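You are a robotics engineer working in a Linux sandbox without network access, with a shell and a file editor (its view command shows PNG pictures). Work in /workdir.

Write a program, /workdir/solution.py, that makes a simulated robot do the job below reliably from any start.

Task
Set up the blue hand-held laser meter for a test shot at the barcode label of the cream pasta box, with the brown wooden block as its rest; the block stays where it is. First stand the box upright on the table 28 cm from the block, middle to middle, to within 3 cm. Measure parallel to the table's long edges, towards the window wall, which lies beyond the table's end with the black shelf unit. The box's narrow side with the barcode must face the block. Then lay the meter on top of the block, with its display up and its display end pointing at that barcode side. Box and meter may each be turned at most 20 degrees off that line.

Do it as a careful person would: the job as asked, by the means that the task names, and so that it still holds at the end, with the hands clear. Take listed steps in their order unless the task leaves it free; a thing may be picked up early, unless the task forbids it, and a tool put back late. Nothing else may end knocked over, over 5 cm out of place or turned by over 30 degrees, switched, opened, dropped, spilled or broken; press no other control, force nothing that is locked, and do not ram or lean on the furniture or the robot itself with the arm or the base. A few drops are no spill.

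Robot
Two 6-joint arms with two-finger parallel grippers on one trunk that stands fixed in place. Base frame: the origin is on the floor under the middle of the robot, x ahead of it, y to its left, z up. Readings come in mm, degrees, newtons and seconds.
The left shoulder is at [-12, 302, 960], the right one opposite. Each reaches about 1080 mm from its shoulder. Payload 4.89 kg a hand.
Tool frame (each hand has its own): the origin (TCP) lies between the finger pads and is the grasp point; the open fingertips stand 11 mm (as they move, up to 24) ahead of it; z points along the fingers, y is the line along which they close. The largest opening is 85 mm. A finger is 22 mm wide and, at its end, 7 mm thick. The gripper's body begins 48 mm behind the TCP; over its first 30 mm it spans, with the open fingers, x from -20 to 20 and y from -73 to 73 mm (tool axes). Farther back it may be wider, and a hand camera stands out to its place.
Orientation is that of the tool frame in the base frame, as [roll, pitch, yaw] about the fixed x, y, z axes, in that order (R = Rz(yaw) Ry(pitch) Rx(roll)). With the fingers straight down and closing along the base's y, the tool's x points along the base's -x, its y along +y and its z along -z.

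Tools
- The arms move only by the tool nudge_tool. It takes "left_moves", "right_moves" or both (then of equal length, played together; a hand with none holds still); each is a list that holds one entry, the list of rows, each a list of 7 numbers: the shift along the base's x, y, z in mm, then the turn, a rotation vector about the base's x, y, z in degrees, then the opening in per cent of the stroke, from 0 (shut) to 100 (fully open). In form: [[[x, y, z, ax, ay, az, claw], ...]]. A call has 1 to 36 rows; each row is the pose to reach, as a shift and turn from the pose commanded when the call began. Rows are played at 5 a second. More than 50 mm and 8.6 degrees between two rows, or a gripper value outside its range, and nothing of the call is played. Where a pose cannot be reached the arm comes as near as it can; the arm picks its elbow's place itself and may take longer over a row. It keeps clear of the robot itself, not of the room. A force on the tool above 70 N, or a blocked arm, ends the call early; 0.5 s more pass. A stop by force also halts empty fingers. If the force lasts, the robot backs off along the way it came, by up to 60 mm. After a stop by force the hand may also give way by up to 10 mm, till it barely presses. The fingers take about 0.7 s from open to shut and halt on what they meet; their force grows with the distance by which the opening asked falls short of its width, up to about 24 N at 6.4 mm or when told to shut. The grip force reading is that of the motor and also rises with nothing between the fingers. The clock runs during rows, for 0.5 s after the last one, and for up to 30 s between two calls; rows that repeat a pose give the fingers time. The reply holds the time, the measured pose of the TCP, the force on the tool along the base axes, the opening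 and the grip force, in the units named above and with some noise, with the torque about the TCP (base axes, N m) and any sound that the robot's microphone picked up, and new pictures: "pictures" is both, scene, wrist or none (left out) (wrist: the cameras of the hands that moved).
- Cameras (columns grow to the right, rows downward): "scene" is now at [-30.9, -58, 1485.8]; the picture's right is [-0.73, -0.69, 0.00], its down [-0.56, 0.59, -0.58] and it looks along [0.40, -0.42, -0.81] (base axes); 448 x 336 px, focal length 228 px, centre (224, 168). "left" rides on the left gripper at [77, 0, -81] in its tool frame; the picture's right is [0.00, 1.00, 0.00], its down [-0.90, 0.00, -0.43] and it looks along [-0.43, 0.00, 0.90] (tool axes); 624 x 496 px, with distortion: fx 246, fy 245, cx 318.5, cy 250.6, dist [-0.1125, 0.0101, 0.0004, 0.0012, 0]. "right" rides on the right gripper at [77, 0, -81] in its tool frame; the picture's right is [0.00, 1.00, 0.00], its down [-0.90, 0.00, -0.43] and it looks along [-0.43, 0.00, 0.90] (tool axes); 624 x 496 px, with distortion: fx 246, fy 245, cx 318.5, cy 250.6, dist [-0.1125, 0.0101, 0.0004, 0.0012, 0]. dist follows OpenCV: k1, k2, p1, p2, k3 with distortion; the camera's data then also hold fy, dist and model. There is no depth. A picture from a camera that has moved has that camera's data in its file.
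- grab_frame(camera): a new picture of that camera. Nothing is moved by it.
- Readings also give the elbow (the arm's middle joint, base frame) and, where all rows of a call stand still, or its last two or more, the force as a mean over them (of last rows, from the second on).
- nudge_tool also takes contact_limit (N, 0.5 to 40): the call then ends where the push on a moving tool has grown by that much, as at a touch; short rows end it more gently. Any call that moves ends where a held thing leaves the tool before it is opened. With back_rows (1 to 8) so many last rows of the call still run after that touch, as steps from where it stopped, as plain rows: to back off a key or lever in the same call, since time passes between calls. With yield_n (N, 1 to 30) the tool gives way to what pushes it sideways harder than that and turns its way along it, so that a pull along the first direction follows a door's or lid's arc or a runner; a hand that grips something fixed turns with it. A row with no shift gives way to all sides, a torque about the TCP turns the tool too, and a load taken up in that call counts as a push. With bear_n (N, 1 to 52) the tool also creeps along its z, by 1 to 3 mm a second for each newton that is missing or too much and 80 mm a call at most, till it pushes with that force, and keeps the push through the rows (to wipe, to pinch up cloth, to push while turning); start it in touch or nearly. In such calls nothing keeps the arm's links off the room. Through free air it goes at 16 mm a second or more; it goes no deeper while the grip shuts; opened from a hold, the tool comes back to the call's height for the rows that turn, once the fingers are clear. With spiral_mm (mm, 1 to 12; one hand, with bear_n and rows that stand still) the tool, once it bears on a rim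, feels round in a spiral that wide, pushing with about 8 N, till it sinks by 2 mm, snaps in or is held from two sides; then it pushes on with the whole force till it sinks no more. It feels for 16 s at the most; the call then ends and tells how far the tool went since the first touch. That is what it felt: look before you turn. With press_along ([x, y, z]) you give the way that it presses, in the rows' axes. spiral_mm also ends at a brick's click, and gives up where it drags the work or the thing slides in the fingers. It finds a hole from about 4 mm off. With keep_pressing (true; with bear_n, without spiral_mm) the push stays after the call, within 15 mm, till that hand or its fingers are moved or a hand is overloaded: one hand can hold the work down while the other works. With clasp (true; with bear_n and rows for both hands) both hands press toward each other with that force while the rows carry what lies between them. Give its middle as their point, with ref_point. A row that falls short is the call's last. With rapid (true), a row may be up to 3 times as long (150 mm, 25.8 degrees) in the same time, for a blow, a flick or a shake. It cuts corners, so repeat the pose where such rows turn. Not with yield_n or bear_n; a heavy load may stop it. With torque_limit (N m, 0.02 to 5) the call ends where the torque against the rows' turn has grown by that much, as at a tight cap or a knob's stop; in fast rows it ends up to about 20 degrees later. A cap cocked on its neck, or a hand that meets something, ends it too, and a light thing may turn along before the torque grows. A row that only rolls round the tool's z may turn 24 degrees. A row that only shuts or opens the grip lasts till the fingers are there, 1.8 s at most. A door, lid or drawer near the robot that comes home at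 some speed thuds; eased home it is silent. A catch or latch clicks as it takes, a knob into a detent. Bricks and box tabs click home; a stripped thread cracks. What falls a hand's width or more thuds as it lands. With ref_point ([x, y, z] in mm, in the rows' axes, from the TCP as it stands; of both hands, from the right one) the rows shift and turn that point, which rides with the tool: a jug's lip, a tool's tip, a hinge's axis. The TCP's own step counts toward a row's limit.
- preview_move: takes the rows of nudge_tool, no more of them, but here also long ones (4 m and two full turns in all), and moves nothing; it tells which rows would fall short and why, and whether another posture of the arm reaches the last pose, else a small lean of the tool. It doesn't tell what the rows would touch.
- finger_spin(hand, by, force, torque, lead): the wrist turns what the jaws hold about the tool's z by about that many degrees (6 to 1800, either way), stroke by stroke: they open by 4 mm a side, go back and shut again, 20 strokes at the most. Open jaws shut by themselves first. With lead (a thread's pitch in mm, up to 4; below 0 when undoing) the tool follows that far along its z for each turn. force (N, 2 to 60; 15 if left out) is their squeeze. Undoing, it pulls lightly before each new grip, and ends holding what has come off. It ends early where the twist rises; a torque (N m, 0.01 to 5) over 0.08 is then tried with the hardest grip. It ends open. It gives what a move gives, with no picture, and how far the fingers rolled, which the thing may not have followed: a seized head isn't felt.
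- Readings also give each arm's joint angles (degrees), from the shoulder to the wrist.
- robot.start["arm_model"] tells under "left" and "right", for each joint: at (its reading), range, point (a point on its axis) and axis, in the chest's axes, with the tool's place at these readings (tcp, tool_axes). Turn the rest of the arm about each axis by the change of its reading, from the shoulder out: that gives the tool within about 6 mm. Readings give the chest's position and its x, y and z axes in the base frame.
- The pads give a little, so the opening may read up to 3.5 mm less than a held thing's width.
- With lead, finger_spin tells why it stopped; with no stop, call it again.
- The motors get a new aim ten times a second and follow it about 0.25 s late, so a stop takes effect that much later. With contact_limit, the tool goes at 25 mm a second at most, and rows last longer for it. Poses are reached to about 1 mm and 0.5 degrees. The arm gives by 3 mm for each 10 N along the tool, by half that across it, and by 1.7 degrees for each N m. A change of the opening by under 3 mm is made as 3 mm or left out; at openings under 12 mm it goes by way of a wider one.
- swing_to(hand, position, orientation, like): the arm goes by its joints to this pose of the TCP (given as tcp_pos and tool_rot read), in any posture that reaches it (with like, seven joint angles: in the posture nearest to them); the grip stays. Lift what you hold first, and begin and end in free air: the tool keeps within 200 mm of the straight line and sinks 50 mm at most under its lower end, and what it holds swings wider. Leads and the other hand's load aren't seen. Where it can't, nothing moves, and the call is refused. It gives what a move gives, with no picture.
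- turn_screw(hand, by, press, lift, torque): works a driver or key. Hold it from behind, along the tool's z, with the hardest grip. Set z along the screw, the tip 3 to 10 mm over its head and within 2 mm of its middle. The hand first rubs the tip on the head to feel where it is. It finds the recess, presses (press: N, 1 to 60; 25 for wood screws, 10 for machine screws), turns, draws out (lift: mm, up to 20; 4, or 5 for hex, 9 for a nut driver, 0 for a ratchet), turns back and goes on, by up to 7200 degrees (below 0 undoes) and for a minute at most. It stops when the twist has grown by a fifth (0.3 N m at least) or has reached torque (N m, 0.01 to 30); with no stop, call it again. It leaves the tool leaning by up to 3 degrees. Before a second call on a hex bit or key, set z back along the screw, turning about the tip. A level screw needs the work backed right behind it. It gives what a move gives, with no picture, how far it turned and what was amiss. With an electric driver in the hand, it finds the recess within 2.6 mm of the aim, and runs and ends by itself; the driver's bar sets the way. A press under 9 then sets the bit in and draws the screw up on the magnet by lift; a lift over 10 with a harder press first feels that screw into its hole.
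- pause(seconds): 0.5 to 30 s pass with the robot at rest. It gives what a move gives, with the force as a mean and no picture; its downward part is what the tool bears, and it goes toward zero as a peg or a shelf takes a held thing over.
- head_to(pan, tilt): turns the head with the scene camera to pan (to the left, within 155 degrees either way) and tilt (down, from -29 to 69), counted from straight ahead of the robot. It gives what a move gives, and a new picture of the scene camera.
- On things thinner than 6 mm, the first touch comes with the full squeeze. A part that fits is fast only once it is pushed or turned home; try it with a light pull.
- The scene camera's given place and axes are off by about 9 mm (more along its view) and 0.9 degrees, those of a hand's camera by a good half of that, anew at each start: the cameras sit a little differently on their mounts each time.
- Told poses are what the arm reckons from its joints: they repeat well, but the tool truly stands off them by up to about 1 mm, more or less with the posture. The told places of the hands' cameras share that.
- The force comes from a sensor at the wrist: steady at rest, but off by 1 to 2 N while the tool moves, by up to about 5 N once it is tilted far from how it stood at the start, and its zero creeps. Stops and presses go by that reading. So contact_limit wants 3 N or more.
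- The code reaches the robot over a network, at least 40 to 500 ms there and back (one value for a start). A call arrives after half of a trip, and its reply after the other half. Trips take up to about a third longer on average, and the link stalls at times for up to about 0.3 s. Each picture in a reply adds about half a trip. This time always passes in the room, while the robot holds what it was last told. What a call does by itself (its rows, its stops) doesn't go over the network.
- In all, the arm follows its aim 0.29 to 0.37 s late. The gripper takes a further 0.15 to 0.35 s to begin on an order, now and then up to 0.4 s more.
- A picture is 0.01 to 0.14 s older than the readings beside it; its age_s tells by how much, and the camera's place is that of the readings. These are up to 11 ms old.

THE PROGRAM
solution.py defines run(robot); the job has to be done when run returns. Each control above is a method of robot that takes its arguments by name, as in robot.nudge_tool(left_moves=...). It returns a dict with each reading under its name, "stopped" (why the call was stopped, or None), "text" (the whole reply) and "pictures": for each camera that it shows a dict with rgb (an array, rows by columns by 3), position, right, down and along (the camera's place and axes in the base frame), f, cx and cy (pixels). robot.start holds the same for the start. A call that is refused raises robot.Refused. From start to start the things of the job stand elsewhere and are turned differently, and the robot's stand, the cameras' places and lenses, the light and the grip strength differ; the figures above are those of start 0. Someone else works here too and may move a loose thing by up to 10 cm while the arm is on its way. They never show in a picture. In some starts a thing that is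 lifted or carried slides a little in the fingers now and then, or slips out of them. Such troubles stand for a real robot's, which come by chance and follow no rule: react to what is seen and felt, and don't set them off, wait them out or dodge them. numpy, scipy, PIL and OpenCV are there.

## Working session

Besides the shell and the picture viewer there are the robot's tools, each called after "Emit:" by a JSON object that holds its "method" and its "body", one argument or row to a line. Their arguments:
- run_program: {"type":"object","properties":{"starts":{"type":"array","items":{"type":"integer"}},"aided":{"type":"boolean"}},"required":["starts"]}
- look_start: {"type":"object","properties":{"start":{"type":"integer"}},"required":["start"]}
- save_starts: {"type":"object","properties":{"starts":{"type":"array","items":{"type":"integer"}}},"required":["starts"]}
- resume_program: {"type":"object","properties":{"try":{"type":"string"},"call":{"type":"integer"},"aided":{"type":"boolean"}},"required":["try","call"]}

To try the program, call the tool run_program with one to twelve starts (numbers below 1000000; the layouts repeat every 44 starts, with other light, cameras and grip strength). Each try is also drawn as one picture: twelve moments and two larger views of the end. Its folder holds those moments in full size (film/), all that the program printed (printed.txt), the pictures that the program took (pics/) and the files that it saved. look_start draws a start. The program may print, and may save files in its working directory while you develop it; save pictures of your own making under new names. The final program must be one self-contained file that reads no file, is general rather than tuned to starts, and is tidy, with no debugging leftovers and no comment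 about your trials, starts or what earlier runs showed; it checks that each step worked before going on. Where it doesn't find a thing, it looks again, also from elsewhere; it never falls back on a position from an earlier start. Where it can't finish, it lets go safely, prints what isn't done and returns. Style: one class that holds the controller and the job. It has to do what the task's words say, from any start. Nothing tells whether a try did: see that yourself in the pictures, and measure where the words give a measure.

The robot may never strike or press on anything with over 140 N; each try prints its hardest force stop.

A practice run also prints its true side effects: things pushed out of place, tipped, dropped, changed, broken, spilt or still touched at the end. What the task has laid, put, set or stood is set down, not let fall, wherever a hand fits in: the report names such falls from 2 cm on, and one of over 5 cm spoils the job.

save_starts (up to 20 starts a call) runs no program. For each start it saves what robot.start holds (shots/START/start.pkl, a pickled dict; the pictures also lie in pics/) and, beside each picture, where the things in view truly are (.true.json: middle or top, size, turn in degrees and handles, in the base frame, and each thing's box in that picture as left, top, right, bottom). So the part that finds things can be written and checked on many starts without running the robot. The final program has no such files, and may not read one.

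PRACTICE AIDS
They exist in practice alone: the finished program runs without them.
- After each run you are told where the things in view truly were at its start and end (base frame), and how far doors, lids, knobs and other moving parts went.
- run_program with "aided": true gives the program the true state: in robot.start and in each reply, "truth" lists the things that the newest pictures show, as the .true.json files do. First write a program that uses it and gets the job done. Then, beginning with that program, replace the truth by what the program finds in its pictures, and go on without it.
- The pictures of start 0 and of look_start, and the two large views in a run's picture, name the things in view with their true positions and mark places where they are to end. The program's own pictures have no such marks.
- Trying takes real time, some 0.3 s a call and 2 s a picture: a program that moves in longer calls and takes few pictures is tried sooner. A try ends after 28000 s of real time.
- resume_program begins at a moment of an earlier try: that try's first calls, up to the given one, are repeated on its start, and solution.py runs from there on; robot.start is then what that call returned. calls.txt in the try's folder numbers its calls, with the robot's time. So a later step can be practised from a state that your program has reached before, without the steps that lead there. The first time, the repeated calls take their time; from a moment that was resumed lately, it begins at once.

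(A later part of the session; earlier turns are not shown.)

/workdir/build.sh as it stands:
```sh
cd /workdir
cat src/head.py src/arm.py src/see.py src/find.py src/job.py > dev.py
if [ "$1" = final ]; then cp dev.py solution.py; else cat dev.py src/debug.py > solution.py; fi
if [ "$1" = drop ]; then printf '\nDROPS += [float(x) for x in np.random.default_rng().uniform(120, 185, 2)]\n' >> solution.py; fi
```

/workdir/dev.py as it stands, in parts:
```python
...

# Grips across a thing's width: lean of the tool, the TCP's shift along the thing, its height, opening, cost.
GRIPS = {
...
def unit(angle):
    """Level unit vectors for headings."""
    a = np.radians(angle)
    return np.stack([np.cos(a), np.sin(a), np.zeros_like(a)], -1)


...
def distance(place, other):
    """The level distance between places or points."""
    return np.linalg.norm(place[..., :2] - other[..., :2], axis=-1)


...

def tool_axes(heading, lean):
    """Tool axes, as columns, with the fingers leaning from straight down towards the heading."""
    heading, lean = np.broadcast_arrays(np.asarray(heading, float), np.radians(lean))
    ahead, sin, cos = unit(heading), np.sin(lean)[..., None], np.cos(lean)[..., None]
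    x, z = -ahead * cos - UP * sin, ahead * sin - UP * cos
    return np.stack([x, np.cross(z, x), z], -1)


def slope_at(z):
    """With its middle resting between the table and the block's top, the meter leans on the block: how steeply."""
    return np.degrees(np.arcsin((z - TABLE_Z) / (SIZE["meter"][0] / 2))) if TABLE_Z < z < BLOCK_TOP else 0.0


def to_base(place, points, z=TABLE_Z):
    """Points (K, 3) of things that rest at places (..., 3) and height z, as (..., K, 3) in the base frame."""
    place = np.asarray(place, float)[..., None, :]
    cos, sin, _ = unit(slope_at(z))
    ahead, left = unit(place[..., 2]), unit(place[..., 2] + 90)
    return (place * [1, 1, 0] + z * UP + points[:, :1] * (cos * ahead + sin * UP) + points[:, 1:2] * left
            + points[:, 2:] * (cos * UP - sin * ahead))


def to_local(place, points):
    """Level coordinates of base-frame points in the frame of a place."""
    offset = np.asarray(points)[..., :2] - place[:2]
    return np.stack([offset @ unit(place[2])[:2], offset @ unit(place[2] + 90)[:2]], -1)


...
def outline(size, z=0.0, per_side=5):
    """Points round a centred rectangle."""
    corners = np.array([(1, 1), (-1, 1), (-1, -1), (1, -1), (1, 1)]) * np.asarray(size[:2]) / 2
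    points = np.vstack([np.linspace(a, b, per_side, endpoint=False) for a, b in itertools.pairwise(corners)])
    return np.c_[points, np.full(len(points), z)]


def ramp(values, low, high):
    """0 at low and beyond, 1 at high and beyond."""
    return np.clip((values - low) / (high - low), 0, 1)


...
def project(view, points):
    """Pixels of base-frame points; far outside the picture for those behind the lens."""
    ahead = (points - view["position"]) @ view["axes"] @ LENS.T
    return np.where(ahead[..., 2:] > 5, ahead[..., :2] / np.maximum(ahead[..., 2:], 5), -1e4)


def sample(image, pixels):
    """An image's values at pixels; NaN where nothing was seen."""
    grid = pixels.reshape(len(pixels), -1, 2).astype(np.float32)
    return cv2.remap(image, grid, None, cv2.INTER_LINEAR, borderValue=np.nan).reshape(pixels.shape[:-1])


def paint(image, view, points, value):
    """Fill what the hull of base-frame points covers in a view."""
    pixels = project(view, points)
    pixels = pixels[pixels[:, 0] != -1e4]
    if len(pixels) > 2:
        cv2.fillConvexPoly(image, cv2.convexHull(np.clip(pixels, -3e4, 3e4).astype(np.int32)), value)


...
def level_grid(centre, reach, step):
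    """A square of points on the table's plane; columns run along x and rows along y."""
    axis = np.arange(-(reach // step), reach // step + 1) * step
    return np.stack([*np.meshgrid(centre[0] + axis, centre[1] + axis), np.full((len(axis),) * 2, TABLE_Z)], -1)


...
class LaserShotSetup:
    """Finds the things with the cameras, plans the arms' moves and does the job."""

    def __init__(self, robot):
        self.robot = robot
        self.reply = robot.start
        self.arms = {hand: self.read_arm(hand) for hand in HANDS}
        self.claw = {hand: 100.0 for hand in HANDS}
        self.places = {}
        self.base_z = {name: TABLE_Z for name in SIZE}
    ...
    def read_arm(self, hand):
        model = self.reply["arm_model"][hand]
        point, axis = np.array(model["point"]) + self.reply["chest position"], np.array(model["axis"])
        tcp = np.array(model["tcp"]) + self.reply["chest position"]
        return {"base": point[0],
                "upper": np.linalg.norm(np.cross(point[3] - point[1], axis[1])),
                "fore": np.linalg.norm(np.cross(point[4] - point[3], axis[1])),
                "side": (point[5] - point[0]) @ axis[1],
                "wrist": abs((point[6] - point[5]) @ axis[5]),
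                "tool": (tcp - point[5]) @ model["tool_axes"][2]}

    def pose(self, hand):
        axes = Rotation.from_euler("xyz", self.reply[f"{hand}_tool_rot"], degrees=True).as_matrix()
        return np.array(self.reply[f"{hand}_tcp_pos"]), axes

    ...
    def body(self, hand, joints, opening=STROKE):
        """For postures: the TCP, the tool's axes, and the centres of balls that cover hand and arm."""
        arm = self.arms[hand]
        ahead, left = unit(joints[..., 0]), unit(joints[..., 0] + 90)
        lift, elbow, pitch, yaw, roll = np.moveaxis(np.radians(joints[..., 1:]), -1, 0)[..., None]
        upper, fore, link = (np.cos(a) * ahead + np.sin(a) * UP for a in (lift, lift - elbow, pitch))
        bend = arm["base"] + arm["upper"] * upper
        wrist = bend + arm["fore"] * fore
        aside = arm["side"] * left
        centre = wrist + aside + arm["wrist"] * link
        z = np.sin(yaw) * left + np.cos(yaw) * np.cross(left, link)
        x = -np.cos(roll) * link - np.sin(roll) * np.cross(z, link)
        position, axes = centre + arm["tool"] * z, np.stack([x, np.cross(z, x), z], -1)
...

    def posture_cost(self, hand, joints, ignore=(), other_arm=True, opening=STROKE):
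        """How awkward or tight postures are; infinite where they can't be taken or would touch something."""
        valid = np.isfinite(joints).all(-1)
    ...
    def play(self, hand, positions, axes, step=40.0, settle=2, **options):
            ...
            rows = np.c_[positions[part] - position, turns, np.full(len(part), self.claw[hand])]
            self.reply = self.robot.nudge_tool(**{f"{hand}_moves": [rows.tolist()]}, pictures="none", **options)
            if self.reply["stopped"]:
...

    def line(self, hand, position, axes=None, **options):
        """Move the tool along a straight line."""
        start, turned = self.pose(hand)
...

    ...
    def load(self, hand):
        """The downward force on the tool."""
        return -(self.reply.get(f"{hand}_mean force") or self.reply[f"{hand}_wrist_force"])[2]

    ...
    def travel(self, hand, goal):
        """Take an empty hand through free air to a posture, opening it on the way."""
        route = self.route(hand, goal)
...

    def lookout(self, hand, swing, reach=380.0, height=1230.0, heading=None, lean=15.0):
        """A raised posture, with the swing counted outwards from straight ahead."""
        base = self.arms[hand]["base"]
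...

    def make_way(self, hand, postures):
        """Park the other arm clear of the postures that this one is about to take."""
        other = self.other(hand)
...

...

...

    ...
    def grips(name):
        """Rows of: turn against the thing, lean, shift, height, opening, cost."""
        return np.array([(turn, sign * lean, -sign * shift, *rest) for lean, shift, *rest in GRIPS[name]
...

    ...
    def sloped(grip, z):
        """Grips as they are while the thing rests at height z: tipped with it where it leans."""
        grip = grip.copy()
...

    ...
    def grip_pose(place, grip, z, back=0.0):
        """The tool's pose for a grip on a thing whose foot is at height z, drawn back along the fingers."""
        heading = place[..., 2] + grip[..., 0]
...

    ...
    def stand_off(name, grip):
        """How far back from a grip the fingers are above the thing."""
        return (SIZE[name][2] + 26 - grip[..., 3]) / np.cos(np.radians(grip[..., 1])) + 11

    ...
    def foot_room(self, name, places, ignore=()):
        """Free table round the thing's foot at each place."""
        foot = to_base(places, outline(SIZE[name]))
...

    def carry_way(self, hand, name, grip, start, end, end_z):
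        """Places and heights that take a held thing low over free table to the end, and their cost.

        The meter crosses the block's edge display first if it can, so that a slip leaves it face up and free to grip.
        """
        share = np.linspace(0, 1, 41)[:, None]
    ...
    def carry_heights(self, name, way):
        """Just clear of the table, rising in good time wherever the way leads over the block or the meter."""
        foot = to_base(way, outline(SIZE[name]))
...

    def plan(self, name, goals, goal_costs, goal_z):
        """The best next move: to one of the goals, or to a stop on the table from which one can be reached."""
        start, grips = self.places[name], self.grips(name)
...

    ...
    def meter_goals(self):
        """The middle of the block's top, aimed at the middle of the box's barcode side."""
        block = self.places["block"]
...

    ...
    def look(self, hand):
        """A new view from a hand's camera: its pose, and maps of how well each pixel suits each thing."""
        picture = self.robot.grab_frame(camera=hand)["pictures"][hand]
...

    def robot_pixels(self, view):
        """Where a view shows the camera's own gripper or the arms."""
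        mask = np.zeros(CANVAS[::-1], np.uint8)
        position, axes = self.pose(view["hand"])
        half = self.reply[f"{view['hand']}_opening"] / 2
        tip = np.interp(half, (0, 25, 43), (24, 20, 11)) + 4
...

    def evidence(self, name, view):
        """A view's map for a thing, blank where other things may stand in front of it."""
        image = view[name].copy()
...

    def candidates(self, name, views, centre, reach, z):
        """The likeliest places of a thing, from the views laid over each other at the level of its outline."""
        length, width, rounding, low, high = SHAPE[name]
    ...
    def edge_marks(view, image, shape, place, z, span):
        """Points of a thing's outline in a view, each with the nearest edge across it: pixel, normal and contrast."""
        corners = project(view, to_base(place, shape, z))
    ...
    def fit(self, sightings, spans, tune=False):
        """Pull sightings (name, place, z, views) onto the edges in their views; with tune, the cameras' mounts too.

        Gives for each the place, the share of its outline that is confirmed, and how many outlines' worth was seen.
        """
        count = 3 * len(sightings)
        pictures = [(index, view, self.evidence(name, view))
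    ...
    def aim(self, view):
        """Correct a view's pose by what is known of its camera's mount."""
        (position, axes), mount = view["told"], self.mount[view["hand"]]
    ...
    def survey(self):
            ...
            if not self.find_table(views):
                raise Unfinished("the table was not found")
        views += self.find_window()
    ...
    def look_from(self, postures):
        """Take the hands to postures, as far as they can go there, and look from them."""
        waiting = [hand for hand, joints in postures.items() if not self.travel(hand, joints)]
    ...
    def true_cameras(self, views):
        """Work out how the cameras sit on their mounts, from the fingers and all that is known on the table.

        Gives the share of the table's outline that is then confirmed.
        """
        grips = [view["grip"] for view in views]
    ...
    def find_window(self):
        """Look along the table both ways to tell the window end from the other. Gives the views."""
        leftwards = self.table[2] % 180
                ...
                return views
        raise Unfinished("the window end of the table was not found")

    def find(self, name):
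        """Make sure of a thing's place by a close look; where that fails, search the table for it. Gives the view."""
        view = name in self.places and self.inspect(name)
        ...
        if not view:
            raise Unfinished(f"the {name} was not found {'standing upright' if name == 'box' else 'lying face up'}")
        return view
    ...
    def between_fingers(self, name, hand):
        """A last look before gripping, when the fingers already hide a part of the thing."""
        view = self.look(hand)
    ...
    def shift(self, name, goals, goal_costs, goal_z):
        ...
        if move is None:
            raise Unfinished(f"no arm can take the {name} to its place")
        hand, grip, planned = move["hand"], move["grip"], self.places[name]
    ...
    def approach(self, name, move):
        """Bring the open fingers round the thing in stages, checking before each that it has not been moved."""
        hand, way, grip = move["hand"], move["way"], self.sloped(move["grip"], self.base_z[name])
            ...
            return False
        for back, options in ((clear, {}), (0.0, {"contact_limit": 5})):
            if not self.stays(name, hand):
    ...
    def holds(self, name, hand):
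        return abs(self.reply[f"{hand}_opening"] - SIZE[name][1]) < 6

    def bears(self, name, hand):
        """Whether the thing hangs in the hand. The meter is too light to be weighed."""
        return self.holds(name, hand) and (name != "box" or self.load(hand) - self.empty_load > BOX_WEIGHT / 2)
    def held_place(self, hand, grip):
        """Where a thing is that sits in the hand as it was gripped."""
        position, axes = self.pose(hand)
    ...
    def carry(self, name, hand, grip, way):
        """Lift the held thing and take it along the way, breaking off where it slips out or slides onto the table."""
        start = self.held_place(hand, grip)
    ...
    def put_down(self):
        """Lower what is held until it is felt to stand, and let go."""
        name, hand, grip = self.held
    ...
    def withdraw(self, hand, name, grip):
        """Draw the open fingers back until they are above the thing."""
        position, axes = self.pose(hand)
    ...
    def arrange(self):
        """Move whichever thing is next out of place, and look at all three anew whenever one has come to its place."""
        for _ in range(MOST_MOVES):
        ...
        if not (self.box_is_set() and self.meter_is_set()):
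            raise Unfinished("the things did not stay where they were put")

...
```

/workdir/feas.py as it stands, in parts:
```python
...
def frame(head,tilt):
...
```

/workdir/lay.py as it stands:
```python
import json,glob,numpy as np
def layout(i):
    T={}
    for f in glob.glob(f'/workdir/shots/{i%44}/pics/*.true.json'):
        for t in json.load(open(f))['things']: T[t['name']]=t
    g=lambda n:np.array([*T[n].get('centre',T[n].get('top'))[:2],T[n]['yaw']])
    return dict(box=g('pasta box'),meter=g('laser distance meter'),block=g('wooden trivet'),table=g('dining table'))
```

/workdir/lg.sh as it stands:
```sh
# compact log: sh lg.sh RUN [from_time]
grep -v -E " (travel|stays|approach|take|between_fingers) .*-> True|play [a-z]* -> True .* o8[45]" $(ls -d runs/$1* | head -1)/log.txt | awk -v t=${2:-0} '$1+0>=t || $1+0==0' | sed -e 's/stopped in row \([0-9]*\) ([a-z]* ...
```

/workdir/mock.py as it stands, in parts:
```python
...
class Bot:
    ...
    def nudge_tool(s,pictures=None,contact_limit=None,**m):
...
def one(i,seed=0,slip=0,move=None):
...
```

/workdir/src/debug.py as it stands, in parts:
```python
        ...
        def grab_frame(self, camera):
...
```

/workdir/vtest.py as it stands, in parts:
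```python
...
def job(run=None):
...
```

Emit:
{"method": "run_program", "body": {
  "starts": [41,43,85,87,129,131],
  "aided": true
}}

```text
start 41: the program ran to its end; ended at 198 s after 103 calls; force stops 0; side effects: none; picture: runs/020_start41/film.png
truly, at the start (base frame, mm): pasta box middle [647.0, -88.0, 860.0], turned -115.0 degrees; dining table top [1075.0, -14.0, 765.0], turned 135.0 degrees; laser distance meter middle [387.0, 134.0, 778.0], turned -48.0 degrees; wooden trivet middle [750.0, 158.0, 782.0], turned 135.0 degrees; distance meter measure button middle [379.0, 143.0, 794.0], slid to -0.0 (shut 0.0, open 3.0); distance meter clear button middle [361.0, 162.0, 794.0], slid to -0.0 (shut 0.0, open 3.0)
truly, at the end (base frame, mm): pasta box middle [948.0, -41.0, 860.0], turned 136.0 degrees; dining table top [1075.0, -14.0, 765.0], turned 135.0 degrees; laser distance meter middle [750.0, 158.0, 813.0], turned -45.0 degrees; wooden trivet middle [750.0, 158.0, 782.0], turned 135.0 degrees
truly, parts that move: distance meter measure button slides from 0 (shut) to 3 (open) mm: -0 at the start, -0 to -0 on the way, -0 at the end; distance meter clear button slides from 0 (shut) to 3 (open) mm: -0 at the start, -0 to -0 on the way, -0 at the end
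['Done: the box stands in line with the block, and the meter lies on the block, aimed at the barcode.'] t 198.0 plans 5 pics 38

start 43: the program ran to its end; ended at 200 s after 100 calls; force stops 0; side effects: none; picture: runs/020_start43/film.png
truly, at the start (base frame, mm): pasta box middle [591.0, -96.0, 860.0], turned -115.0 degrees; dining table top [1075.0, -14.0, 765.0], turned 135.0 degrees; laser distance meter middle [518.0, 13.0, 778.0], turned -117.0 degrees; wooden trivet middle [536.0, 231.0, 782.0], turned 135.0 degrees; distance meter measure button middle [523.0, 23.0, 794.0], slid to -0.0 (shut 0.0, open 3.0); distance meter clear button middle [535.0, 46.0, 794.0], slid to -0.0 (shut 0.0, open 3.0)
truly, at the end (base frame, mm): pasta box middle [736.0, 32.0, 860.0], turned 135.0 degrees; dining table top [1075.0, -14.0, 765.0], turned 135.0 degrees; laser distance meter middle [534.0, 231.0, 813.0], turned -44.0 degrees; wooden trivet middle [536.0, 231.0, 782.0], turned 135.0 degrees; distance meter clear button middle [507.0, 258.0, 829.0], slid to -0.0 (shut 0.0, open 3.0); distance meter measure button middle [525.0, 240.0, 829.0], slid to -0.0 (shut 0.0, open 3.0)
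truly, parts that move: distance meter measure button slides from 0 (shut) to 3 (open) mm: -0 at the start, -0 to -0 on the way, -0 at the end; distance meter clear button slides from 0 (shut) to 3 (open) mm: -0 at the start, -0 to -0 on the way, -0 at the end
['Done: the box stands in line with the block, and the meter lies on the block, aimed at the barcode.'] t 199.6 plans 5 pics 35

start 85: the program ran to its end; ended at 133 s after 65 calls; force stops 0; side effects: none; picture: runs/020_start85/film.png
truly, at the start (base frame, mm): pasta box middle [647.0, -88.0, 860.0], turned -115.0 degrees; dining table top [1075.0, -14.0, 765.0], turned 135.0 degrees; laser distance meter middle [387.0, 134.0, 778.0], turned -48.0 degrees; wooden trivet middle [750.0, 158.0, 782.0], turned 135.0 degrees; distance meter measure button middle [379.0, 143.0, 794.0], slid to -0.0 (shut 0.0, open 3.0); distance meter clear button middle [361.0, 162.0, 794.0], slid to -0.0 (shut 0.0, open 3.0); blue-rimmed plate middle [963.0, 467.0, 805.0], turned 133.0 degrees; blue-rimmed plate middle [962.0, 466.0, 799.0], turned 135.0 degrees; blue-rimmed plate middle [962.0, 467.0, 792.0], turned 135.0 degrees
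truly, at the end (base frame, mm): pasta box middle [946.0, -38.0, 860.0], turned 135.0 degrees; dining table top [1075.0, -14.0, 765.0], turned 135.0 degrees; laser distance meter middle [749.0, 158.0, 813.0], turned -44.0 degrees; wooden trivet middle [750.0, 158.0, 782.0], turned 135.0 degrees
truly, parts that move: distance meter measure button slides from 0 (shut) to 3 (open) mm: -0 at the start, -0 to -0 on the way, -0 at the end; distance meter clear button slides from 0 (shut) to 3 (open) mm: -0 at the start, -0 to -0 on the way, -0 at the end
['Done: the box stands in line with the block, and the meter lies on the block, aimed at the barcode.'] t 133.3 plans 2 pics 24

start 87: the program ran to its end; ended at 160 s after 76 calls; force stops 0; side effects: none; picture: runs/020_start87/film.png
truly, at the start (base frame, mm): pasta box middle [591.0, -96.0, 860.0], turned -115.0 degrees; dining table top [1075.0, -14.0, 765.0], turned 135.0 degrees; laser distance meter middle [518.0, 13.0, 778.0], turned -117.0 degrees; wooden trivet middle [536.0, 231.0, 782.0], turned 135.0 degrees; distance meter measure button middle [523.0, 23.0, 794.0], slid to -0.0 (shut 0.0, open 3.0); distance meter clear button middle [535.0, 46.0, 794.0], slid to -0.0 (shut 0.0, open 3.0); blue-rimmed plate middle [963.0, 467.0, 805.0], turned 133.0 degrees; blue-rimmed plate middle [962.0, 466.0, 799.0], turned 135.0 degrees; blue-rimmed plate middle [962.0, 467.0, 792.0], turned 135.0 degrees; blue-rimmed plate middle [965.0, 468.0, 786.0], turned 135.0 degrees; blue-rimmed plate middle [965.0, 468.0, 780.0], turned 134.0 degrees; blue-rimmed plate middle [965.0, 468.0, 773.0], turned 135.0 degrees
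truly, at the end (base frame, mm): pasta box middle [734.0, 33.0, 860.0], turned 135.0 degrees; dining table top [1075.0, -14.0, 765.0], turned 135.0 degrees; laser distance meter middle [534.0, 231.0, 813.0], turned -44.0 degrees; wooden trivet middle [536.0, 231.0, 782.0], turned 135.0 degrees; distance meter clear button middle [507.0, 257.0, 829.0], slid to -0.0 (shut 0.0, open 3.0); distance meter measure button middle [525.0, 239.0, 829.0], slid to -0.0 (shut 0.0, open 3.0)
truly, parts that move: distance meter measure button slides from 0 (shut) to 3 (open) mm: -0 at the start, -0 to -0 on the way, -0 at the end; distance meter clear button slides from 0 (shut) to 3 (open) mm: -0 at the start, -0 to -0 on the way, -0 at the end
['Done: the box stands in line with the block, and the meter lies on the block, aimed at the barcode.'] t 160.1 plans 3 pics 27

start 129: the program ran to its end; ended at 234 s after 125 calls; force stops 0; side effects: none; picture: runs/020_start129/film.png
truly, at the start (base frame, mm): pasta box middle [647.0, -88.0, 860.0], turned -115.0 degrees; dining table top [1075.0, -14.0, 765.0], turned 135.0 degrees; laser distance meter middle [387.0, 134.0, 778.0], turned -48.0 degrees; wooden trivet middle [750.0, 158.0, 782.0], turned 135.0 degrees; distance meter measure button middle [379.0, 143.0, 794.0], slid to -0.0 (shut 0.0, open 3.0); distance meter clear button middle [361.0, 162.0, 794.0], slid to -0.0 (shut 0.0, open 3.0)
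truly, at the end (base frame, mm): pasta box middle [948.0, -43.0, 860.0], turned 135.0 degrees; dining table top [1075.0, -14.0, 765.0], turned 135.0 degrees; laser distance meter middle [750.0, 158.0, 813.0], turned -45.0 degrees; wooden trivet middle [750.0, 158.0, 782.0], turned 135.0 degrees
truly, parts that move: distance meter measure button slides from 0 (shut) to 3 (open) mm: -0 at the start, -0 to -0 on the way, -0 at the end; distance meter clear button slides from 0 (shut) to 3 (open) mm: -0 at the start, -0 to -0 on the way, -0 at the end
['Done: the box stands in line with the block, and the meter lies on the block, aimed at the barcode.'] t 233.6 plans 7 pics 46

start 131: the program ran to its end; ended at 240 s after 108 calls; force stops 0; side effects: none; picture: runs/020_start131/film.png
truly, at the start (base frame, mm): pasta box middle [591.0, -96.0, 860.0], turned -115.0 degrees; dining table top [1075.0, -14.0, 765.0], turned 135.0 degrees; laser distance meter middle [518.0, 13.0, 778.0], turned -117.0 degrees; wooden trivet middle [536.0, 231.0, 782.0], turned 135.0 degrees; distance meter clear button middle [535.0, 46.0, 794.0], slid to -0.0 (shut 0.0, open 3.0); distance meter measure button middle [523.0, 23.0, 794.0], slid to -0.0 (shut 0.0, open 3.0)
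truly, at the end (base frame, mm): pasta box middle [733.0, 33.0, 860.0], turned 135.0 degrees; dining table top [1075.0, -14.0, 765.0], turned 135.0 degrees; laser distance meter middle [534.0, 231.0, 813.0], turned -45.0 degrees; wooden trivet middle [536.0, 231.0, 782.0], turned 135.0 degrees; distance meter clear button middle [507.0, 258.0, 829.0], slid to -0.0 (shut 0.0, open 3.0); distance meter measure button middle [525.0, 239.0, 829.0], slid to -0.0 (shut 0.0, open 3.0)
truly, parts that move: distance meter clear button slides from 0 (shut) to 3 (open) mm: -0 at the start, -0 to -0 on the way, -0 at the end; distance meter measure button slides from 0 (shut) to 3 (open) mm: -0 at the start, -0 to -0 on the way, -0 at the end
['Done: the box stands in line with the block, and the meter lies on the block, aimed at the barcode.'] t 240.3 plans 6 pics 38
```

```bash
cd /workdir && python3 ev.py 020; sh lg.sh 020_start129 40 | grep -E "play|claw|plan|locate meter" | cut -c1-190 | tail -62
```

```text
020_start41 |Bl35 t950 nobo#12 |Bl45 t948 nobo#17 |Bl45 t930 nobo#22 |Ml0 out@154.9 |Ml0 t835
020_start43 |Br0 t926 |Ml0 out@112.7 |Ml0 out@134.5 |Ml0 out@153.9 |Ml0 t831
020_start85 |Bl35 t929 nobo#12 |Ml0 t827
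020_start87 |Br0 t946 |Br0 t927 |Ml0 t830
020_start129 |Bl35 t949 nobo#12 |Bl45 t949 nobo#17 |Bl45 t949 nobo#22 |Bl45 t930 nobo#27 |Ml0 moved |Ml-12 out@190.1 |Ml0 t834
020_start131 |Br0 |Br0 t945 t933 |Br0 t946 |Br0 t926 |Ml0 moved |Ml0 t828
  42.5 locate meter -> True #8 [386.7, 132.4, 312.3] 765.0
  42.5 plan box -> {'hand': 'left', 'grip': [180.0, 35.0, -38.0, 164.0, 85.0, 2.0], 'end': [947.8, -43.0, 134.7], 'end_z': 765.0, 'cost': 2.62, 'choice': [0, 11]} 
  60.6 set_claw left -> None  [630.9, -123.0, 929.3] F[-2.7, -1.0, -0.5] o55.2 g34.7
  61.8 play left -> True  [631.6, -123.1, 946.5] F[-1.6, -0.3, -5.6] o55.2 g34.4
  65.5 play left -> True  [691.8, -100.2, 946.8] F[-1.9, 0.3, -5.2] o55.2 g34.8
  68.6 play left -> False TOUCH9 p [736.8, -81.2, 949.0] F[-0.5, -0.5, 0.5] o56.3 g0.1
  71.2 set_claw left -> None  [737.7, -81.6, 947.9] F[-1.5, 0.4, 0.5] o85.1 g0.1
  76.0 plan box -> {'hand': 'left', 'grip': [180.0, 45.0, -37.0, 164.0, 85.0, 2.0], 'end': [947.8, -43.0, 134.7], 'end_z': 765.0, 'cost': 2.17, 'choice': [0, 15]} 
  89.0 set_claw left -> None  [738.9, -81.0, 929.4] F[-3.7, 0.9, 2.2] o55.2 g35.8
  90.2 play left -> True  [739.2, -80.6, 945.8] F[-2.3, 0.3, -5.3] o55.2 g34.7
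  92.3 play left -> False TOUCH5 p [760.5, -71.4, 948.6] F[-2.0, 2.0, 2.0] o56.3 g0.2
  94.9 set_claw left -> None  [760.8, -72.5, 947.5] F[-2.0, 0.7, 1.0] o85.1 g0.1
  99.6 plan box -> {'hand': 'left', 'grip': [180.0, 45.0, -37.0, 164.0, 85.0, 2.0], 'end': [947.8, -43.0, 134.7], 'end_z': 765.0, 'cost': 2.13, 'choice': [0, 15]} 
 112.4 set_claw left -> None  [754.4, -72.8, 929.2] F[-3.5, 1.4, 1.1] o54.9 g34.5
 113.5 play left -> True  [753.9, -72.9, 946.7] F[-2.2, 0.6, -5.0] o54.9 g34.9
 117.9 play left -> True  [834.6, -43.0, 946.6] F[-2.1, 0.5, -4.6] o54.9 g35.2
 120.0 play left -> False TOUCH5 p [855.2, -35.5, 949.0] F[-1.0, 1.8, 1.5] o56.3 g0.5
 122.5 set_claw left -> None  [854.8, -36.7, 947.8] F[-1.7, 0.6, 1.4] o85.1 g0.0
 127.4 plan box -> {'hand': 'left', 'grip': [180.0, 45.0, -37.0, 164.0, 85.0, 2.0], 'end': [947.8, -43.0, 134.7], 'end_z': 765.0, 'cost': 2.05, 'choice': [0, 15]} 
 140.1 set_claw left -> None  [850.7, -32.3, 929.6] F[-2.1, 0.0, 2.5] o54.9 g34.4
 141.3 play left -> True  [851.0, -32.6, 946.1] F[-1.7, 0.8, -4.0] o54.9 g34.5
 145.0 play left -> True  [921.8, -16.4, 946.9] F[-1.7, 0.1, -4.2] o54.9 g34.4
 147.2 play left -> False TOUCH7 p [922.1, -16.5, 929.7] F[-1.4, 0.7, -0.2] o54.9 g34.5
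 149.6 set_claw left -> None  [922.1, -16.5, 929.7] F[-1.0, 0.5, 1.6] o85.1 g0.0
 164.3 locate meter -> True #31 [387.1, 133.2, 312.1] 765.0
 164.3 plan meter -> {'hand': 'left', 'grip': [0.0, 0.0, 0.0, 27.0, 85.0, 0.0], 'end': [750.6, 157.5, -45.1], 'end_z': 800.0, 'cost': 0.62, 'choice': [0, 0]} 
 167.1 locate meter -> True #32 [387.1, 133.8, 312.1] 765.0
 169.8 locate meter -> True #33 [302.1, 138.3, 307.2] 765.0
 172.2 set_claw left -> None  [387.5, 133.3, 828.0] F[0.0, -0.1, 0.2] o85.1 g0.2
 174.2 locate meter -> True #34 [301.7, 138.5, 307.3] 765.0
 174.2 plan meter -> {'hand': 'left', 'grip': [0.0, -12.0, 0.0, 28.0, 85.0, 0.6], 'end': [750.6, 157.5, -45.1], 'end_z': 800.0, 'cost': 1.24, 'choice': [0, 4]} 
 176.9 locate meter -> True #35 [300.0, 139.1, 307.6] 765.0
 179.6 locate meter -> True #36 [300.4, 139.0, 307.6] 765.0
 185.7 set_claw left -> None  [300.5, 138.7, 793.2] F[0.3, -0.4, 0.7] o47.9 g38.0
 187.3 play left -> True  [300.4, 138.6, 825.2] F[0.6, -0.1, -1.6] o47.9 g37.9
 190.1 play left -> False stopped in row 11 (left hand): the held thing left the tool; the commanded pose is now the measured  [514.5, 237.9, 824.7] F[-0.3, -0.6, -0.3] o38.1 g0.0
 192.7 set_claw left -> None  [514.5, 238.0, 824.5] F[-0.1, -0.5, -0.5] o85.1 g0.0
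 194.7 locate meter -> True #38 [459.3, 216.9, 315.6] 765.0
 194.7 plan meter -> {'hand': 'left', 'grip': [0.0, 0.0, 0.0, 27.0, 85.0, 0.0], 'end': [750.6, 157.5, -45.1], 'end_z': 800.0, 'cost': 0.44, 'choice': [0, 0]} 
 197.6 locate meter -> True #39 [458.4, 217.1, 315.9] 765.0
 200.2 locate meter -> True #40 [459.0, 216.6, 316.0] 765.0
 206.4 set_claw left -> None  [458.7, 216.2, 791.8] F[-0.2, 0.2, 0.2] o47.9 g35.5
 208.0 play left -> True  [459.4, 216.4, 824.2] F[0.1, 0.3, -1.8] o47.9 g35.8
 212.4 play left -> True  [749.9, 157.2, 858.3] F[0.0, 0.4, -1.3] o47.9 g36.1
 214.8 play left -> False TOUCH8 p [750.5, 157.6, 833.7] F[-0.3, -0.6, 0.1] o47.9 g36.1
 217.4 set_claw left -> None  [750.5, 157.6, 833.7] F[-0.2, 0.2, 0.0] o85.1 g0.1
 219.4 locate meter -> True #42 [751.4, 157.3, -45.2] 800.0
 228.7 locate meter -> True #45 [750.3, 157.8, -45.3] 800.0
```

```bash
cd /workdir && cp -r src src_pre && cp dev.py dev_pre.py && cat > src/head.py <<'E'
"""Stand the pasta box in line with the wooden block, then lay the laser meter on the block, aimed at the box.

The hand cameras find the table, its window end and the three things by their known outlines. Each move is planned
with a model of the arms, checked by sight and touch, and planned anew if the thing has slipped or been moved.

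Lengths are in mm, angles in degrees and forces in N. A place is (x, y, yaw) in the base frame. The box's yaw is the
way its barcode side faces, and the meter's yaw the way its display end points.
"""
import itertools

import cv2
import numpy as np
from scipy.optimize import least_squares
from scipy.spatial.transform import Rotation

HANDS = ("left", "right")
UP = np.array([0.0, 0.0, 1.0])

# The room and the things. Sizes are length, width and height.
TABLE_Z = 765.0
TABLE_SIZE = (1700.0, 1000.0)
TABLE_ROUNDING = 190.0
ROOM_PAST_ENDS = 480.0  # free air beyond the table's ends
SIZE = {"box": (122.0, 56.0, 190.0), "block": (200.0, 70.0, 35.0), "meter": (112.0, 48.0, 26.0)}
BLOCK_TOP = TABLE_Z + SIZE["block"][2]
BOX_WEIGHT = 5.8
BUTTON_OFFSET = 12.0  # from the meter's middle back to its red button
SHOT_LENGTH = 280.0

# The robot.
STROKE = 85.0
ARM_REACH = 1150.0
SHOULDER_SWEEP = 210.0  # the space that an upper arm needs round its shoulder
CAMERA = np.array([77.0, 0.0, -81.0])  # in the tool frame
FINGER_Y = 45.8  # from the tool's axis to the middle of an open finger

# Balls that cover the open hand with its camera, in the tool frame: x, y, z, radius.
HAND_BALLS = np.array([(5, 45, 8, 6), (-5, 45, 8, 6), (5, -45, 8, 6), (-5, -45, 8, 6),
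                       (0, 52, -28, 14), (0, -52, -28, 14), (0, 54, -62, 20), (0, -54, -62, 20),
                       (0, 0, -85, 38), (0, 0, -125, 45), (0, 0, -180, 48), (80, 0, -88, 32), (48, 0, -110, 25)], float)
FINGER_SIDE = np.sign(HAND_BALLS[:, 1]) * (HAND_BALLS[:, 2] > -40)
# The radii of the hand's balls, then of those along the arm from the wrist to the shoulder.
BALL_RADII = np.r_[HAND_BALLS[:, 3], 60, 60, 60, 55, 45, 45, 50, 70, 70, 55, 55, 60, 75, 75]

# Grips across a thing's width: lean of the tool, the TCP's shift along the thing, its height, opening, cost.
GRIPS = {
    "box": [(0, 0, 161, 85, 0.0), (10, 0, 164, 85, 0.3), (20, 0, 168, 85, 1.4), (35, 38, 164, 85, 2.0),
            (45, 37, 164, 85, 2.0), (55, 37, 157, 85, 2.2), (62, 37, 152, 85, 2.8)],
    "meter": [(0, 0, 27, 85, 0.0), (12, 0, 28, 85, 0.6), (24, 0, 29, 85, 1.6), (0, 0, 27, 70, 1.0),
              (12, 0, 28, 70, 1.6), (0, 0, 27, 62, 3.0)],
}
SQUEEZE = 10.0  # this far under a thing's width gives the full grip, yet keeps emptied fingers off the buttons
TOUCH = 3.5
SAFE_Z = 1130.0
MOST_MOVES = 40
HOVER = {"box": 50.0, "meter": 90.0}  # how far above a thing the fingers stop for a first look
CARRY_HEIGHT = {"box": 18.0, "meter": 32.0}
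CARRY_STEP = {"box": 18.0, "meter": 26.0}
# Bends of a carrying way: how far it bows to the side, and a power that shifts the bow along it.
BOWS = [(0, 1.0), *itertools.product((40, -40, 90, -90, 150, -150, 220, -220), (0.6, 1.0, 1.7))]
# The meter's ways onto the block: length of the straight run in, its angle to the block, cost.
RUN_INS = [(184, 0, 0.0), (119, 90, 0.6), (119, -90, 0.6), (0, 0, 8.0)]

# Every picture is redrawn as if taken through this ideal lens.
CANVAS = (860, 650)
LENS = np.array([[250.0, 0.0, 430.0], [0.0, 250.0, 325.0], [0.0, 0.0, 1.0]])
OUT_OF_VIEW = -1e4
MOUNT_ERROR = np.array([4.0, 4.0, 10.0, 0.4, 0.4, 0.4])  # how far a camera may sit from where it is said to
# The outline by which a thing is known: length, width, rounding of the corners, lowest and highest level.
# The box is known by the dark field on its top.
SHAPE = {"table": (*TABLE_SIZE, TABLE_ROUNDING, 0.0, 0.0), "block": (200.0, 70.0, 2.0, 0.0, 34.0),
         "meter": (113.0, 48.0, 7.0, 2.0, 21.0), "box": (110.0, 43.0, 4.0, 190.0, 190.0),
         "finger": (21.0, 8.0, 0.5, -25.0, 12.0)}
MARKS = 120  # points per outline
EDGE_FILTER = np.array([1, 1, 1, 1, 0, -1, -1, -1, -1]) / 4
EDGE_BLEED = 0.9  # pixels by which a bright ground eats into a thing
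MAP_REACH, MAP_STEP = 1100, 10


def unit(angle):
    """Level unit vectors for headings."""
    a = np.radians(angle)
    return np.stack([np.cos(a), np.sin(a), np.zeros_like(a)], -1)


def bearing(offset):
    return np.degrees(np.arctan2(offset[1], offset[0]))


def wrap(angle, period=360.0):
    return (angle + period / 2) % period - period / 2


def ramp(values, low, high):
    """0 at low and beyond, 1 at high and beyond."""
    return np.clip((values - low) / (high - low), 0, 1)


def dot(a, b):
    return (a * b).sum(-1)


def norm(vectors):
    return np.linalg.norm(vectors, axis=-1)


def distance(place, other):
    """The level distance between places or points."""
    return norm(place[..., :2] - other[..., :2])


def near(place, other, shift, turn):
    return distance(place, other) < shift and abs(wrap(place[2] - other[2])) < turn


def shortfall(value, wanted, scale):
    """A cost that grows as a value falls short of what is wanted."""
    return (np.maximum(wanted - value, 0) / scale) ** 2


def polyline(stops, count):
    """Points along straight lines through the stops, so many to each line."""
    return np.vstack([np.linspace(a, b, count) for a, b in itertools.pairwise(stops)])


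def tool_axes(heading, lean):
    """Tool axes, as columns, with the fingers leaning from straight down towards the heading."""
    heading, lean = np.broadcast_arrays(np.asarray(heading, float), np.radians(lean))
    ahead, sin, cos = unit(heading), np.sin(lean)[..., None], np.cos(lean)[..., None]
    x, z = -ahead * cos - UP * sin, ahead * sin - UP * cos
    return np.stack([x, np.cross(z, x), z], -1)


def slope_at(z):
    """With its middle resting between the table and the block's top, the meter leans on the block: how steeply."""
    return np.degrees(np.arcsin((z - TABLE_Z) / (SIZE["meter"][0] / 2))) if TABLE_Z < z < BLOCK_TOP else 0.0


def to_base(place, points, z=TABLE_Z):
    """Points (K, 3) of things that rest at places (..., 3) and height z, as (..., K, 3) in the base frame."""
    place = np.asarray(place, float)[..., None, :]
    cos, sin, _ = unit(slope_at(z))
    ahead, left = unit(place[..., 2]), unit(place[..., 2] + 90)
    return (place * [1, 1, 0] + z * UP + points[:, :1] * (cos * ahead + sin * UP) + points[:, 1:2] * left
            + points[:, 2:] * (cos * UP - sin * ahead))


def to_local(place, points):
    """Level coordinates of base-frame points in the frame of a place."""
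    offset = np.asarray(points)[..., :2] - place[:2]
    return np.stack([offset @ unit(place[2])[:2], offset @ unit(place[2] + 90)[:2]], -1)


def outside(place, size, points, rounding=0.0):
    """How far points lie outside a rectangle at a place, seen from above; below 0 inside it."""
    excess = np.abs(to_local(place, points)) - np.asarray(size[:2]) / 2 + rounding
    return norm(np.maximum(excess, 0)) + np.minimum(excess.max(-1), 0) - rounding


def outline(size, z=0.0, per_side=5):
    """Points round a centred rectangle."""
    corners = np.array([(1, 1), (-1, 1), (-1, -1), (1, -1), (1, 1)]) * np.asarray(size[:2]) / 2
    points = np.vstack([np.linspace(a, b, per_side, endpoint=False) for a, b in itertools.pairwise(corners)])
    return np.c_[points, np.full(len(points), z)]


def prism(length, width, rounding, low, high):
    """Corner points of an upright prism with rounded corners: the lower ring, then the upper one."""
    angles = (np.arange(0, 360, 90)[:, None] + np.linspace(0, 90, 5)).ravel()
    quarters = np.repeat([(1, 1, 0), (-1, 1, 0), (-1, -1, 0), (1, -1, 0)], 5, 0)
    ring = quarters * (length / 2 - rounding, width / 2 - rounding, 0) + rounding * unit(angles)
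    return np.vstack([ring + low * UP, ring + high * UP])


def level_grid(centre, reach, step):
    """A square of points on the table's plane; columns run along x and rows along y."""
    axis = np.arange(-(reach // step), reach // step + 1) * step
    return np.stack([*np.meshgrid(centre[0] + axis, centre[1] + axis), np.full((len(axis),) * 2, TABLE_Z)], -1)


def project(view, points):
    """Pixels of base-frame points; OUT_OF_VIEW for those behind the lens."""
    ahead = (points - view["position"]) @ view["axes"] @ LENS.T
    return np.where(ahead[..., 2:] > 5, ahead[..., :2] / np.maximum(ahead[..., 2:], 5), OUT_OF_VIEW)


def sample(image, pixels):
    """An image's values at pixels; NaN where nothing was seen."""
    grid = pixels.reshape(len(pixels), -1, 2).astype(np.float32)
    return cv2.remap(image, grid, None, cv2.INTER_LINEAR, borderValue=np.nan).reshape(pixels.shape[:-1])


def paint(image, view, points, value):
    """Fill what the hull of base-frame points covers in a view."""
    pixels = project(view, points)
    pixels = pixels[pixels[:, 0] != OUT_OF_VIEW]
    if len(pixels) > 2:
        cv2.fillConvexPoly(image, cv2.convexHull(np.clip(pixels, -3e4, 3e4).astype(np.int32)), value)


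def seen_mean(values, axis=None):
    """The mean of the values that are not NaN; 0 where there are none."""
    return np.nansum(values, axis) / np.maximum(np.isfinite(values).sum(axis), 1)


def stencil_match(image, inner, ring, ring_weight):
    """At each cell, an image's mean under the inner stencil less its weighted mean under the ring."""
    kernel = (inner / inner.sum() - ring_weight * ring / ring.sum()).astype(np.float32)
    return cv2.filter2D(image, -1, kernel, borderType=cv2.BORDER_CONSTANT)


class LaserShotSetup:
    """Finds the things with the cameras, plans the arms' moves and does the job."""

    def __init__(self, robot):
        self.robot = robot
        self.reply = robot.start
        self.arms = {hand: self.read_arm(hand) for hand in HANDS}
        self.claw = {hand: 100.0 for hand in HANDS}
        self.mount = {hand: np.zeros(6) for hand in HANDS}  # shift and turn of each camera on its mount
        self.table = None
        self.window_heading = None
        self.room = None
        self.places = {}
        self.base_z = {name: TABLE_Z for name in SIZE}  # the height at which each thing rests
        self.held = None
        self.empty_load = 0.0
        self.misses = {name: np.zeros((len(HANDS), len(self.grips(name)))) for name in GRIPS}

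E
cat > src/arm.py <<'E'
    # ------------------------------------------------------------------ arm geometry

    def read_arm(self, hand):
        """The shoulder's place and the lengths of the arm's links."""
        model = self.reply["arm_model"][hand]
        point, axis = np.array(model["point"]) + self.reply["chest position"], np.array(model["axis"])
        tcp = np.array(model["tcp"]) + self.reply["chest position"]
        return {"base": point[0],
                "upper": norm(np.cross(point[3] - point[1], axis[1])),
                "fore": norm(np.cross(point[4] - point[3], axis[1])),
                "side": (point[5] - point[0]) @ axis[1],
                "wrist": abs((point[6] - point[5]) @ axis[5]),
                "tool": (tcp - point[5]) @ model["tool_axes"][2]}

    @staticmethod
    def other(hand):
        return HANDS[1 - HANDS.index(hand)]

    def pose(self, hand):
        axes = Rotation.from_euler("xyz", self.reply[f"{hand}_tool_rot"], degrees=True).as_matrix()
        return np.array(self.reply[f"{hand}_tcp_pos"]), axes

    def posture(self, hand):
        return self.joints(hand, *self.pose(hand))

    def joints(self, hand, position, axes):
        """Elbow-up postures for tool poses: swing, lift, elbow, wrist pitch, wrist yaw, roll. NaN out of reach."""
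        arm, z = self.arms[hand], axes[..., 2]
        upper, fore = arm["upper"], arm["fore"]
        centre = position - arm["tool"] * z - arm["base"]
        with np.errstate(invalid="ignore"):
            swing = np.arctan2(centre[..., 1], centre[..., 0]) - np.arcsin(arm["side"] / norm(centre[..., :2]))
            ahead, left = unit(np.degrees(swing)), unit(np.degrees(swing) + 90)
            link = np.cross(z, left)
            link /= norm(link)[..., None]
            wrist = centre - arm["wrist"] * link
            out, up = dot(wrist, ahead), wrist[..., 2]
            elbow = np.arccos((out ** 2 + up ** 2 - upper ** 2 - fore ** 2) / (2 * upper * fore))
        lift = np.arctan2(up, out) + np.arctan2(fore * np.sin(elbow), upper + fore * np.cos(elbow))
        pitch = np.arctan2(link[..., 2], dot(link, ahead))
        yaw = np.arcsin(np.clip(dot(z, left), -1, 1))
        roll = np.arctan2(dot(np.cross(axes[..., 0], link), z), -dot(link, axes[..., 0]))
        return np.degrees(np.stack([swing, lift, elbow, pitch, yaw, roll], -1))

    def body(self, hand, joints, opening=STROKE):
        """For postures: the TCP, the tool's axes, and the centres of balls that cover hand and arm."""
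        arm = self.arms[hand]
        ahead, left = unit(joints[..., 0]), unit(joints[..., 0] + 90)
        lift, elbow, pitch, yaw, roll = np.moveaxis(np.radians(joints[..., 1:]), -1, 0)[..., None]
        upper, fore, link = (np.cos(a) * ahead + np.sin(a) * UP for a in (lift, lift - elbow, pitch))
        bend = arm["base"] + arm["upper"] * upper
        wrist = bend + arm["fore"] * fore
        aside = arm["side"] * left
        centre = wrist + aside + arm["wrist"] * link
        z = np.sin(yaw) * left + np.cos(yaw) * np.cross(left, link)
        x = -np.cos(roll) * link - np.sin(roll) * np.cross(z, link)
        position, axes = centre + arm["tool"] * z, np.stack([x, np.cross(z, x), z], -1)
        arm_balls = [centre, wrist + aside, *(wrist - k * 80 * fore for k in range(5)), bend,
                     *(bend + aside - k * arm["upper"] / 4 * upper for k in range(5)),
                     np.broadcast_to(arm["base"], bend.shape)]
        hand_balls = position[..., None, :] + HAND_BALLS[:, :3] @ np.swapaxes(axes, -1, -2)
        hand_balls -= (np.asarray(STROKE - opening)[..., None] / 2 * FINGER_SIDE)[..., None] * axes[..., None, :, 1]
        return position, axes, np.concatenate([hand_balls, np.stack(arm_balls, -2)], -2)

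    def arm_gap(self, balls, hand, joints):
        """The least gap between one arm's balls and the given arm in a posture."""
        theirs = self.body(hand, joints)[2]
        return (norm(balls[..., None, :] - theirs) - BALL_RADII - BALL_RADII[:, None]).min((-1, -2))

    def posture_cost(self, hand, joints, ignore=(), other_arm=True, opening=STROKE):
        """How awkward or tight postures are; infinite where they can't be taken or would touch something."""
        valid = np.isfinite(joints).all(-1)
        joints = np.where(valid[..., None], joints, 45.0)
        swing, lift, elbow, pitch, yaw, roll = np.moveaxis(joints, -1, 0)
        valid &= ((np.abs(swing) < 130) & (lift > -15) & (lift < 150) & (elbow > 9) & (elbow < 158)
                  & (np.abs(yaw) < 65) & (np.abs(roll) < 170) & (np.abs(pitch - lift + elbow) < 150))
        cost = shortfall(elbow, 30, 12) + shortfall(180 - elbow, 50, 14) + (roll / 220) ** 2
        balls = self.body(hand, joints, opening)[2]
        lowest = balls[..., 2] - BALL_RADII
        valid &= lowest.min(-1) > TABLE_Z + 3
        for name, place in self.places.items():
            if name not in ignore:
                beside = np.maximum(outside(place, SIZE[name], balls), 0)
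                above = np.maximum(balls[..., 2] - self.base_z[name] - SIZE[name][2], 0)
                gap = (np.hypot(beside, above) - BALL_RADII).min(-1)
                valid &= gap > 2
                cost += shortfall(gap, 35, 18)
        if self.table is not None:
            farthest = (np.abs(to_local(self.table, balls)[..., 0]) + BALL_RADII).max(-1)
            gap = TABLE_SIZE[0] / 2 + ROOM_PAST_ENDS - farthest
            valid &= gap > 0
            cost += shortfall(gap, 30, 20)
        if self.room is not None:
            gap = np.maximum(self.room_at("tall", balls) - BALL_RADII, lowest - TABLE_Z - 320).min(-1)
            cost += shortfall(gap, 30, 20)
        other = self.other(hand)
        cost += shortfall((norm(balls - self.arms[other]["base"]) - BALL_RADII).min(-1), SHOULDER_SWEEP + 70, 35)
        if other_arm:
            valid &= self.arm_gap(balls, other, self.posture(other)) > 25
        return np.where(valid, cost, np.inf)

    # ------------------------------------------------------------------ moving

    def nudge(self, hand, steps, **options):
        """Play shifts and turns with the hand's present opening. Tells whether they were played through."""
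        rows = np.c_[steps, np.full(len(steps), self.claw[hand])].tolist()
        try:
            self.reply = self.robot.nudge_tool(**{f"{hand}_moves": [rows]}, pictures="none", **options)
        except self.robot.Refused:
            return False
        return not self.reply["stopped"]

    def play(self, hand, positions, axes, step=40.0, settle=2, **options):
        """Lead a hand along a dense path, easing in and out. Tells whether it got to the end unstopped."""
        turns = np.degrees(Rotation.from_matrix(axes[1:] @ np.swapaxes(axes[:-1], 1, 2)).magnitude())
        progress = np.r_[0, np.cumsum(np.maximum(norm(np.diff(positions, axis=0)), 5.8 * turns) + 1e-6)]
        count = int(progress[-1] / step) + 1
        marks = np.r_[0.4, np.arange(1, count), count - 0.4, count] / count if count > 1 else np.ones(1)
        stops = np.minimum(np.searchsorted(progress, marks * progress[-1]), len(positions) - 1)
        for part in np.array_split(np.r_[stops, [stops[-1]] * settle].astype(int), len(stops) // 30 + 1):
            position, turned = self.pose(hand)
            turns = Rotation.from_matrix(axes[part] @ turned.T).as_rotvec(degrees=True)
            if not self.nudge(hand, np.c_[positions[part] - position, turns], **options):
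                return False
        return norm(self.pose(hand)[0] - positions[-1]) < 6

    def line(self, hand, position, axes=None, **options):
        """Move the tool along a straight line."""
        start, turned = self.pose(hand)
        turn = Rotation.from_matrix((turned if axes is None else axes) @ turned.T).as_rotvec()
        share = np.linspace(0, 1, 200)[:, None]
        turning = Rotation.from_rotvec(share * turn).as_matrix() @ turned
        return self.play(hand, start + share * (position - start), turning, **options)

    def set_claw(self, hand, opening):
        self.claw[hand] = 100 * opening / STROKE
        self.nudge(hand, np.zeros((6, 6)))

    def load(self, hand):
        """The downward force on the tool."""
        return -(self.reply.get(f"{hand}_mean force") or self.reply[f"{hand}_wrist_force"])[2]

    def route(self, hand, goal):
        """Postures from the present one to the goal, by way of raised ones where that keeps clearer; or None."""
        def raised(joints, rise):
            position, axes, _ = self.body(hand, joints)
            tries = self.joints(hand, position + rise * UP - np.arange(0, 300, 20)[:, None] * unit(joints[0]), axes)
            return [posture for posture in tries if posture[2] > 25][:1] if rise else []

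        start, best, best_cost = self.posture(hand), None, np.inf
        for before, after in itertools.product((0, 100, 250), repeat=2):
            stops = [start, *raised(start, before), *raised(goal, after), goal]
            costs = self.posture_cost(hand, polyline(stops, 25))
            costs[:np.argmax(np.isfinite(costs[:8]))] = 0  # a hand may leave a tight spot
            cost = costs.max() + costs.mean() + (before + after) / 500
            if cost < best_cost:
                best, best_cost = stops, cost
        return best and polyline(best, 400)

    def travel(self, hand, goal):
        """Take an empty hand through free air to a posture, opening it on the way."""
        route = self.route(hand, goal)
        self.claw[hand] = 100.0
        return route is not None and self.play(hand, *self.body(hand, route)[:2])

    def lookout(self, hand, swing, reach=380.0, height=1230.0, heading=None, lean=15.0):
        """A raised posture, with the swing counted outwards from straight ahead."""
        base = self.arms[hand]["base"]
        outwards = swing * np.sign(base[1])
        position = (base + reach * unit(outwards)) * [1, 1, 0] + height * UP
        return self.joints(hand, position, tool_axes(outwards if heading is None else heading, lean))

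    def make_way(self, hand, postures):
        """Park the other arm clear of the postures that this one is about to take."""
        other = self.other(hand)
        needed = self.body(hand, np.vstack([postures, np.linspace(self.posture(hand), postures[0], 8)]))[2]
        if self.arm_gap(needed, other, self.posture(other)).min() < 110:
            spots = [self.lookout(other, swing) for swing in (-28, -15, 0, 20, 40, 60)]
            for spot in sorted(spots, key=lambda joints: -min(self.arm_gap(needed, other, joints).min(), 130)):
                if self.travel(other, spot):
                    break

    # ------------------------------------------------------------------ planning

    @staticmethod
    def grips(name):
        """Rows of: turn against the thing, lean, shift, height, opening, cost."""
        return np.array([(turn, sign * lean, -sign * shift, *rest) for lean, shift, *rest in GRIPS[name]
                         for sign in ((1, -1) if lean else (1,)) for turn in (0, 180)], float)

    @staticmethod
    def sloped(grip, z):
        """Grips as they are while the thing rests at height z: tipped with it where it leans."""
        grip = grip.copy()
        slope = slope_at(z) * np.cos(np.radians(grip[..., 0]))
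        grip[..., 1] += slope
        grip[..., 2] -= grip[..., 3] * np.sin(np.radians(slope))
        grip[..., 3] *= np.cos(np.radians(slope))
        return grip

    @staticmethod
    def grip_pose(place, grip, z, back=0.0):
        """The tool's pose for a grip on a thing whose foot is at height z, drawn back along the fingers."""
        heading = place[..., 2] + grip[..., 0]
        axes = tool_axes(heading, grip[..., 1])
        position = place * [1, 1, 0] + grip[..., 2:3] * unit(heading) + (grip[..., 3] + z)[..., None] * UP
        return position - np.asarray(back)[..., None] * axes[..., 2], axes

    @staticmethod
    def stand_off(name, grip):
        """How far back from a grip the fingers are above the thing."""
        return (SIZE[name][2] + 26 - grip[..., 3]) / np.cos(np.radians(grip[..., 1])) + 11

    def grip_costs(self, name, places, z):
        """The cost of taking or leaving a thing at places, by hand, place and grip."""
        grips = self.sloped(self.grips(name), z)
        ignore = (name, "block") if z > TABLE_Z else (name,)
        poses = [self.grip_pose(places[:, None], grips, z + lift, back)
                 for lift, back in ((0, 0), (CARRY_HEIGHT[name], 0), (0, self.stand_off(name, grips)))]
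        return np.max([[self.posture_cost(hand, self.joints(hand, *pose), ignore, False, grips[:, 4]) for hand in HANDS]
                       for pose in poses], 0)

    def foot_room(self, name, places, ignore=()):
        """Free table round the thing's foot at each place."""
        foot = to_base(places, outline(SIZE[name]))
        gaps = [outside(place, SIZE[other], foot) for other, place in self.places.items()
                if other != name and other not in ignore]
        return np.min([self.room_at("flat", foot) + 15, *gaps], 0).min(-1)

    def carry_way(self, hand, name, grip, end, end_z):
        """Places and heights that take a held thing low over free table to the end, and their cost.

        The meter crosses the block's edge display first if it can, so that a slip leaves it face up and free to grip.
        """
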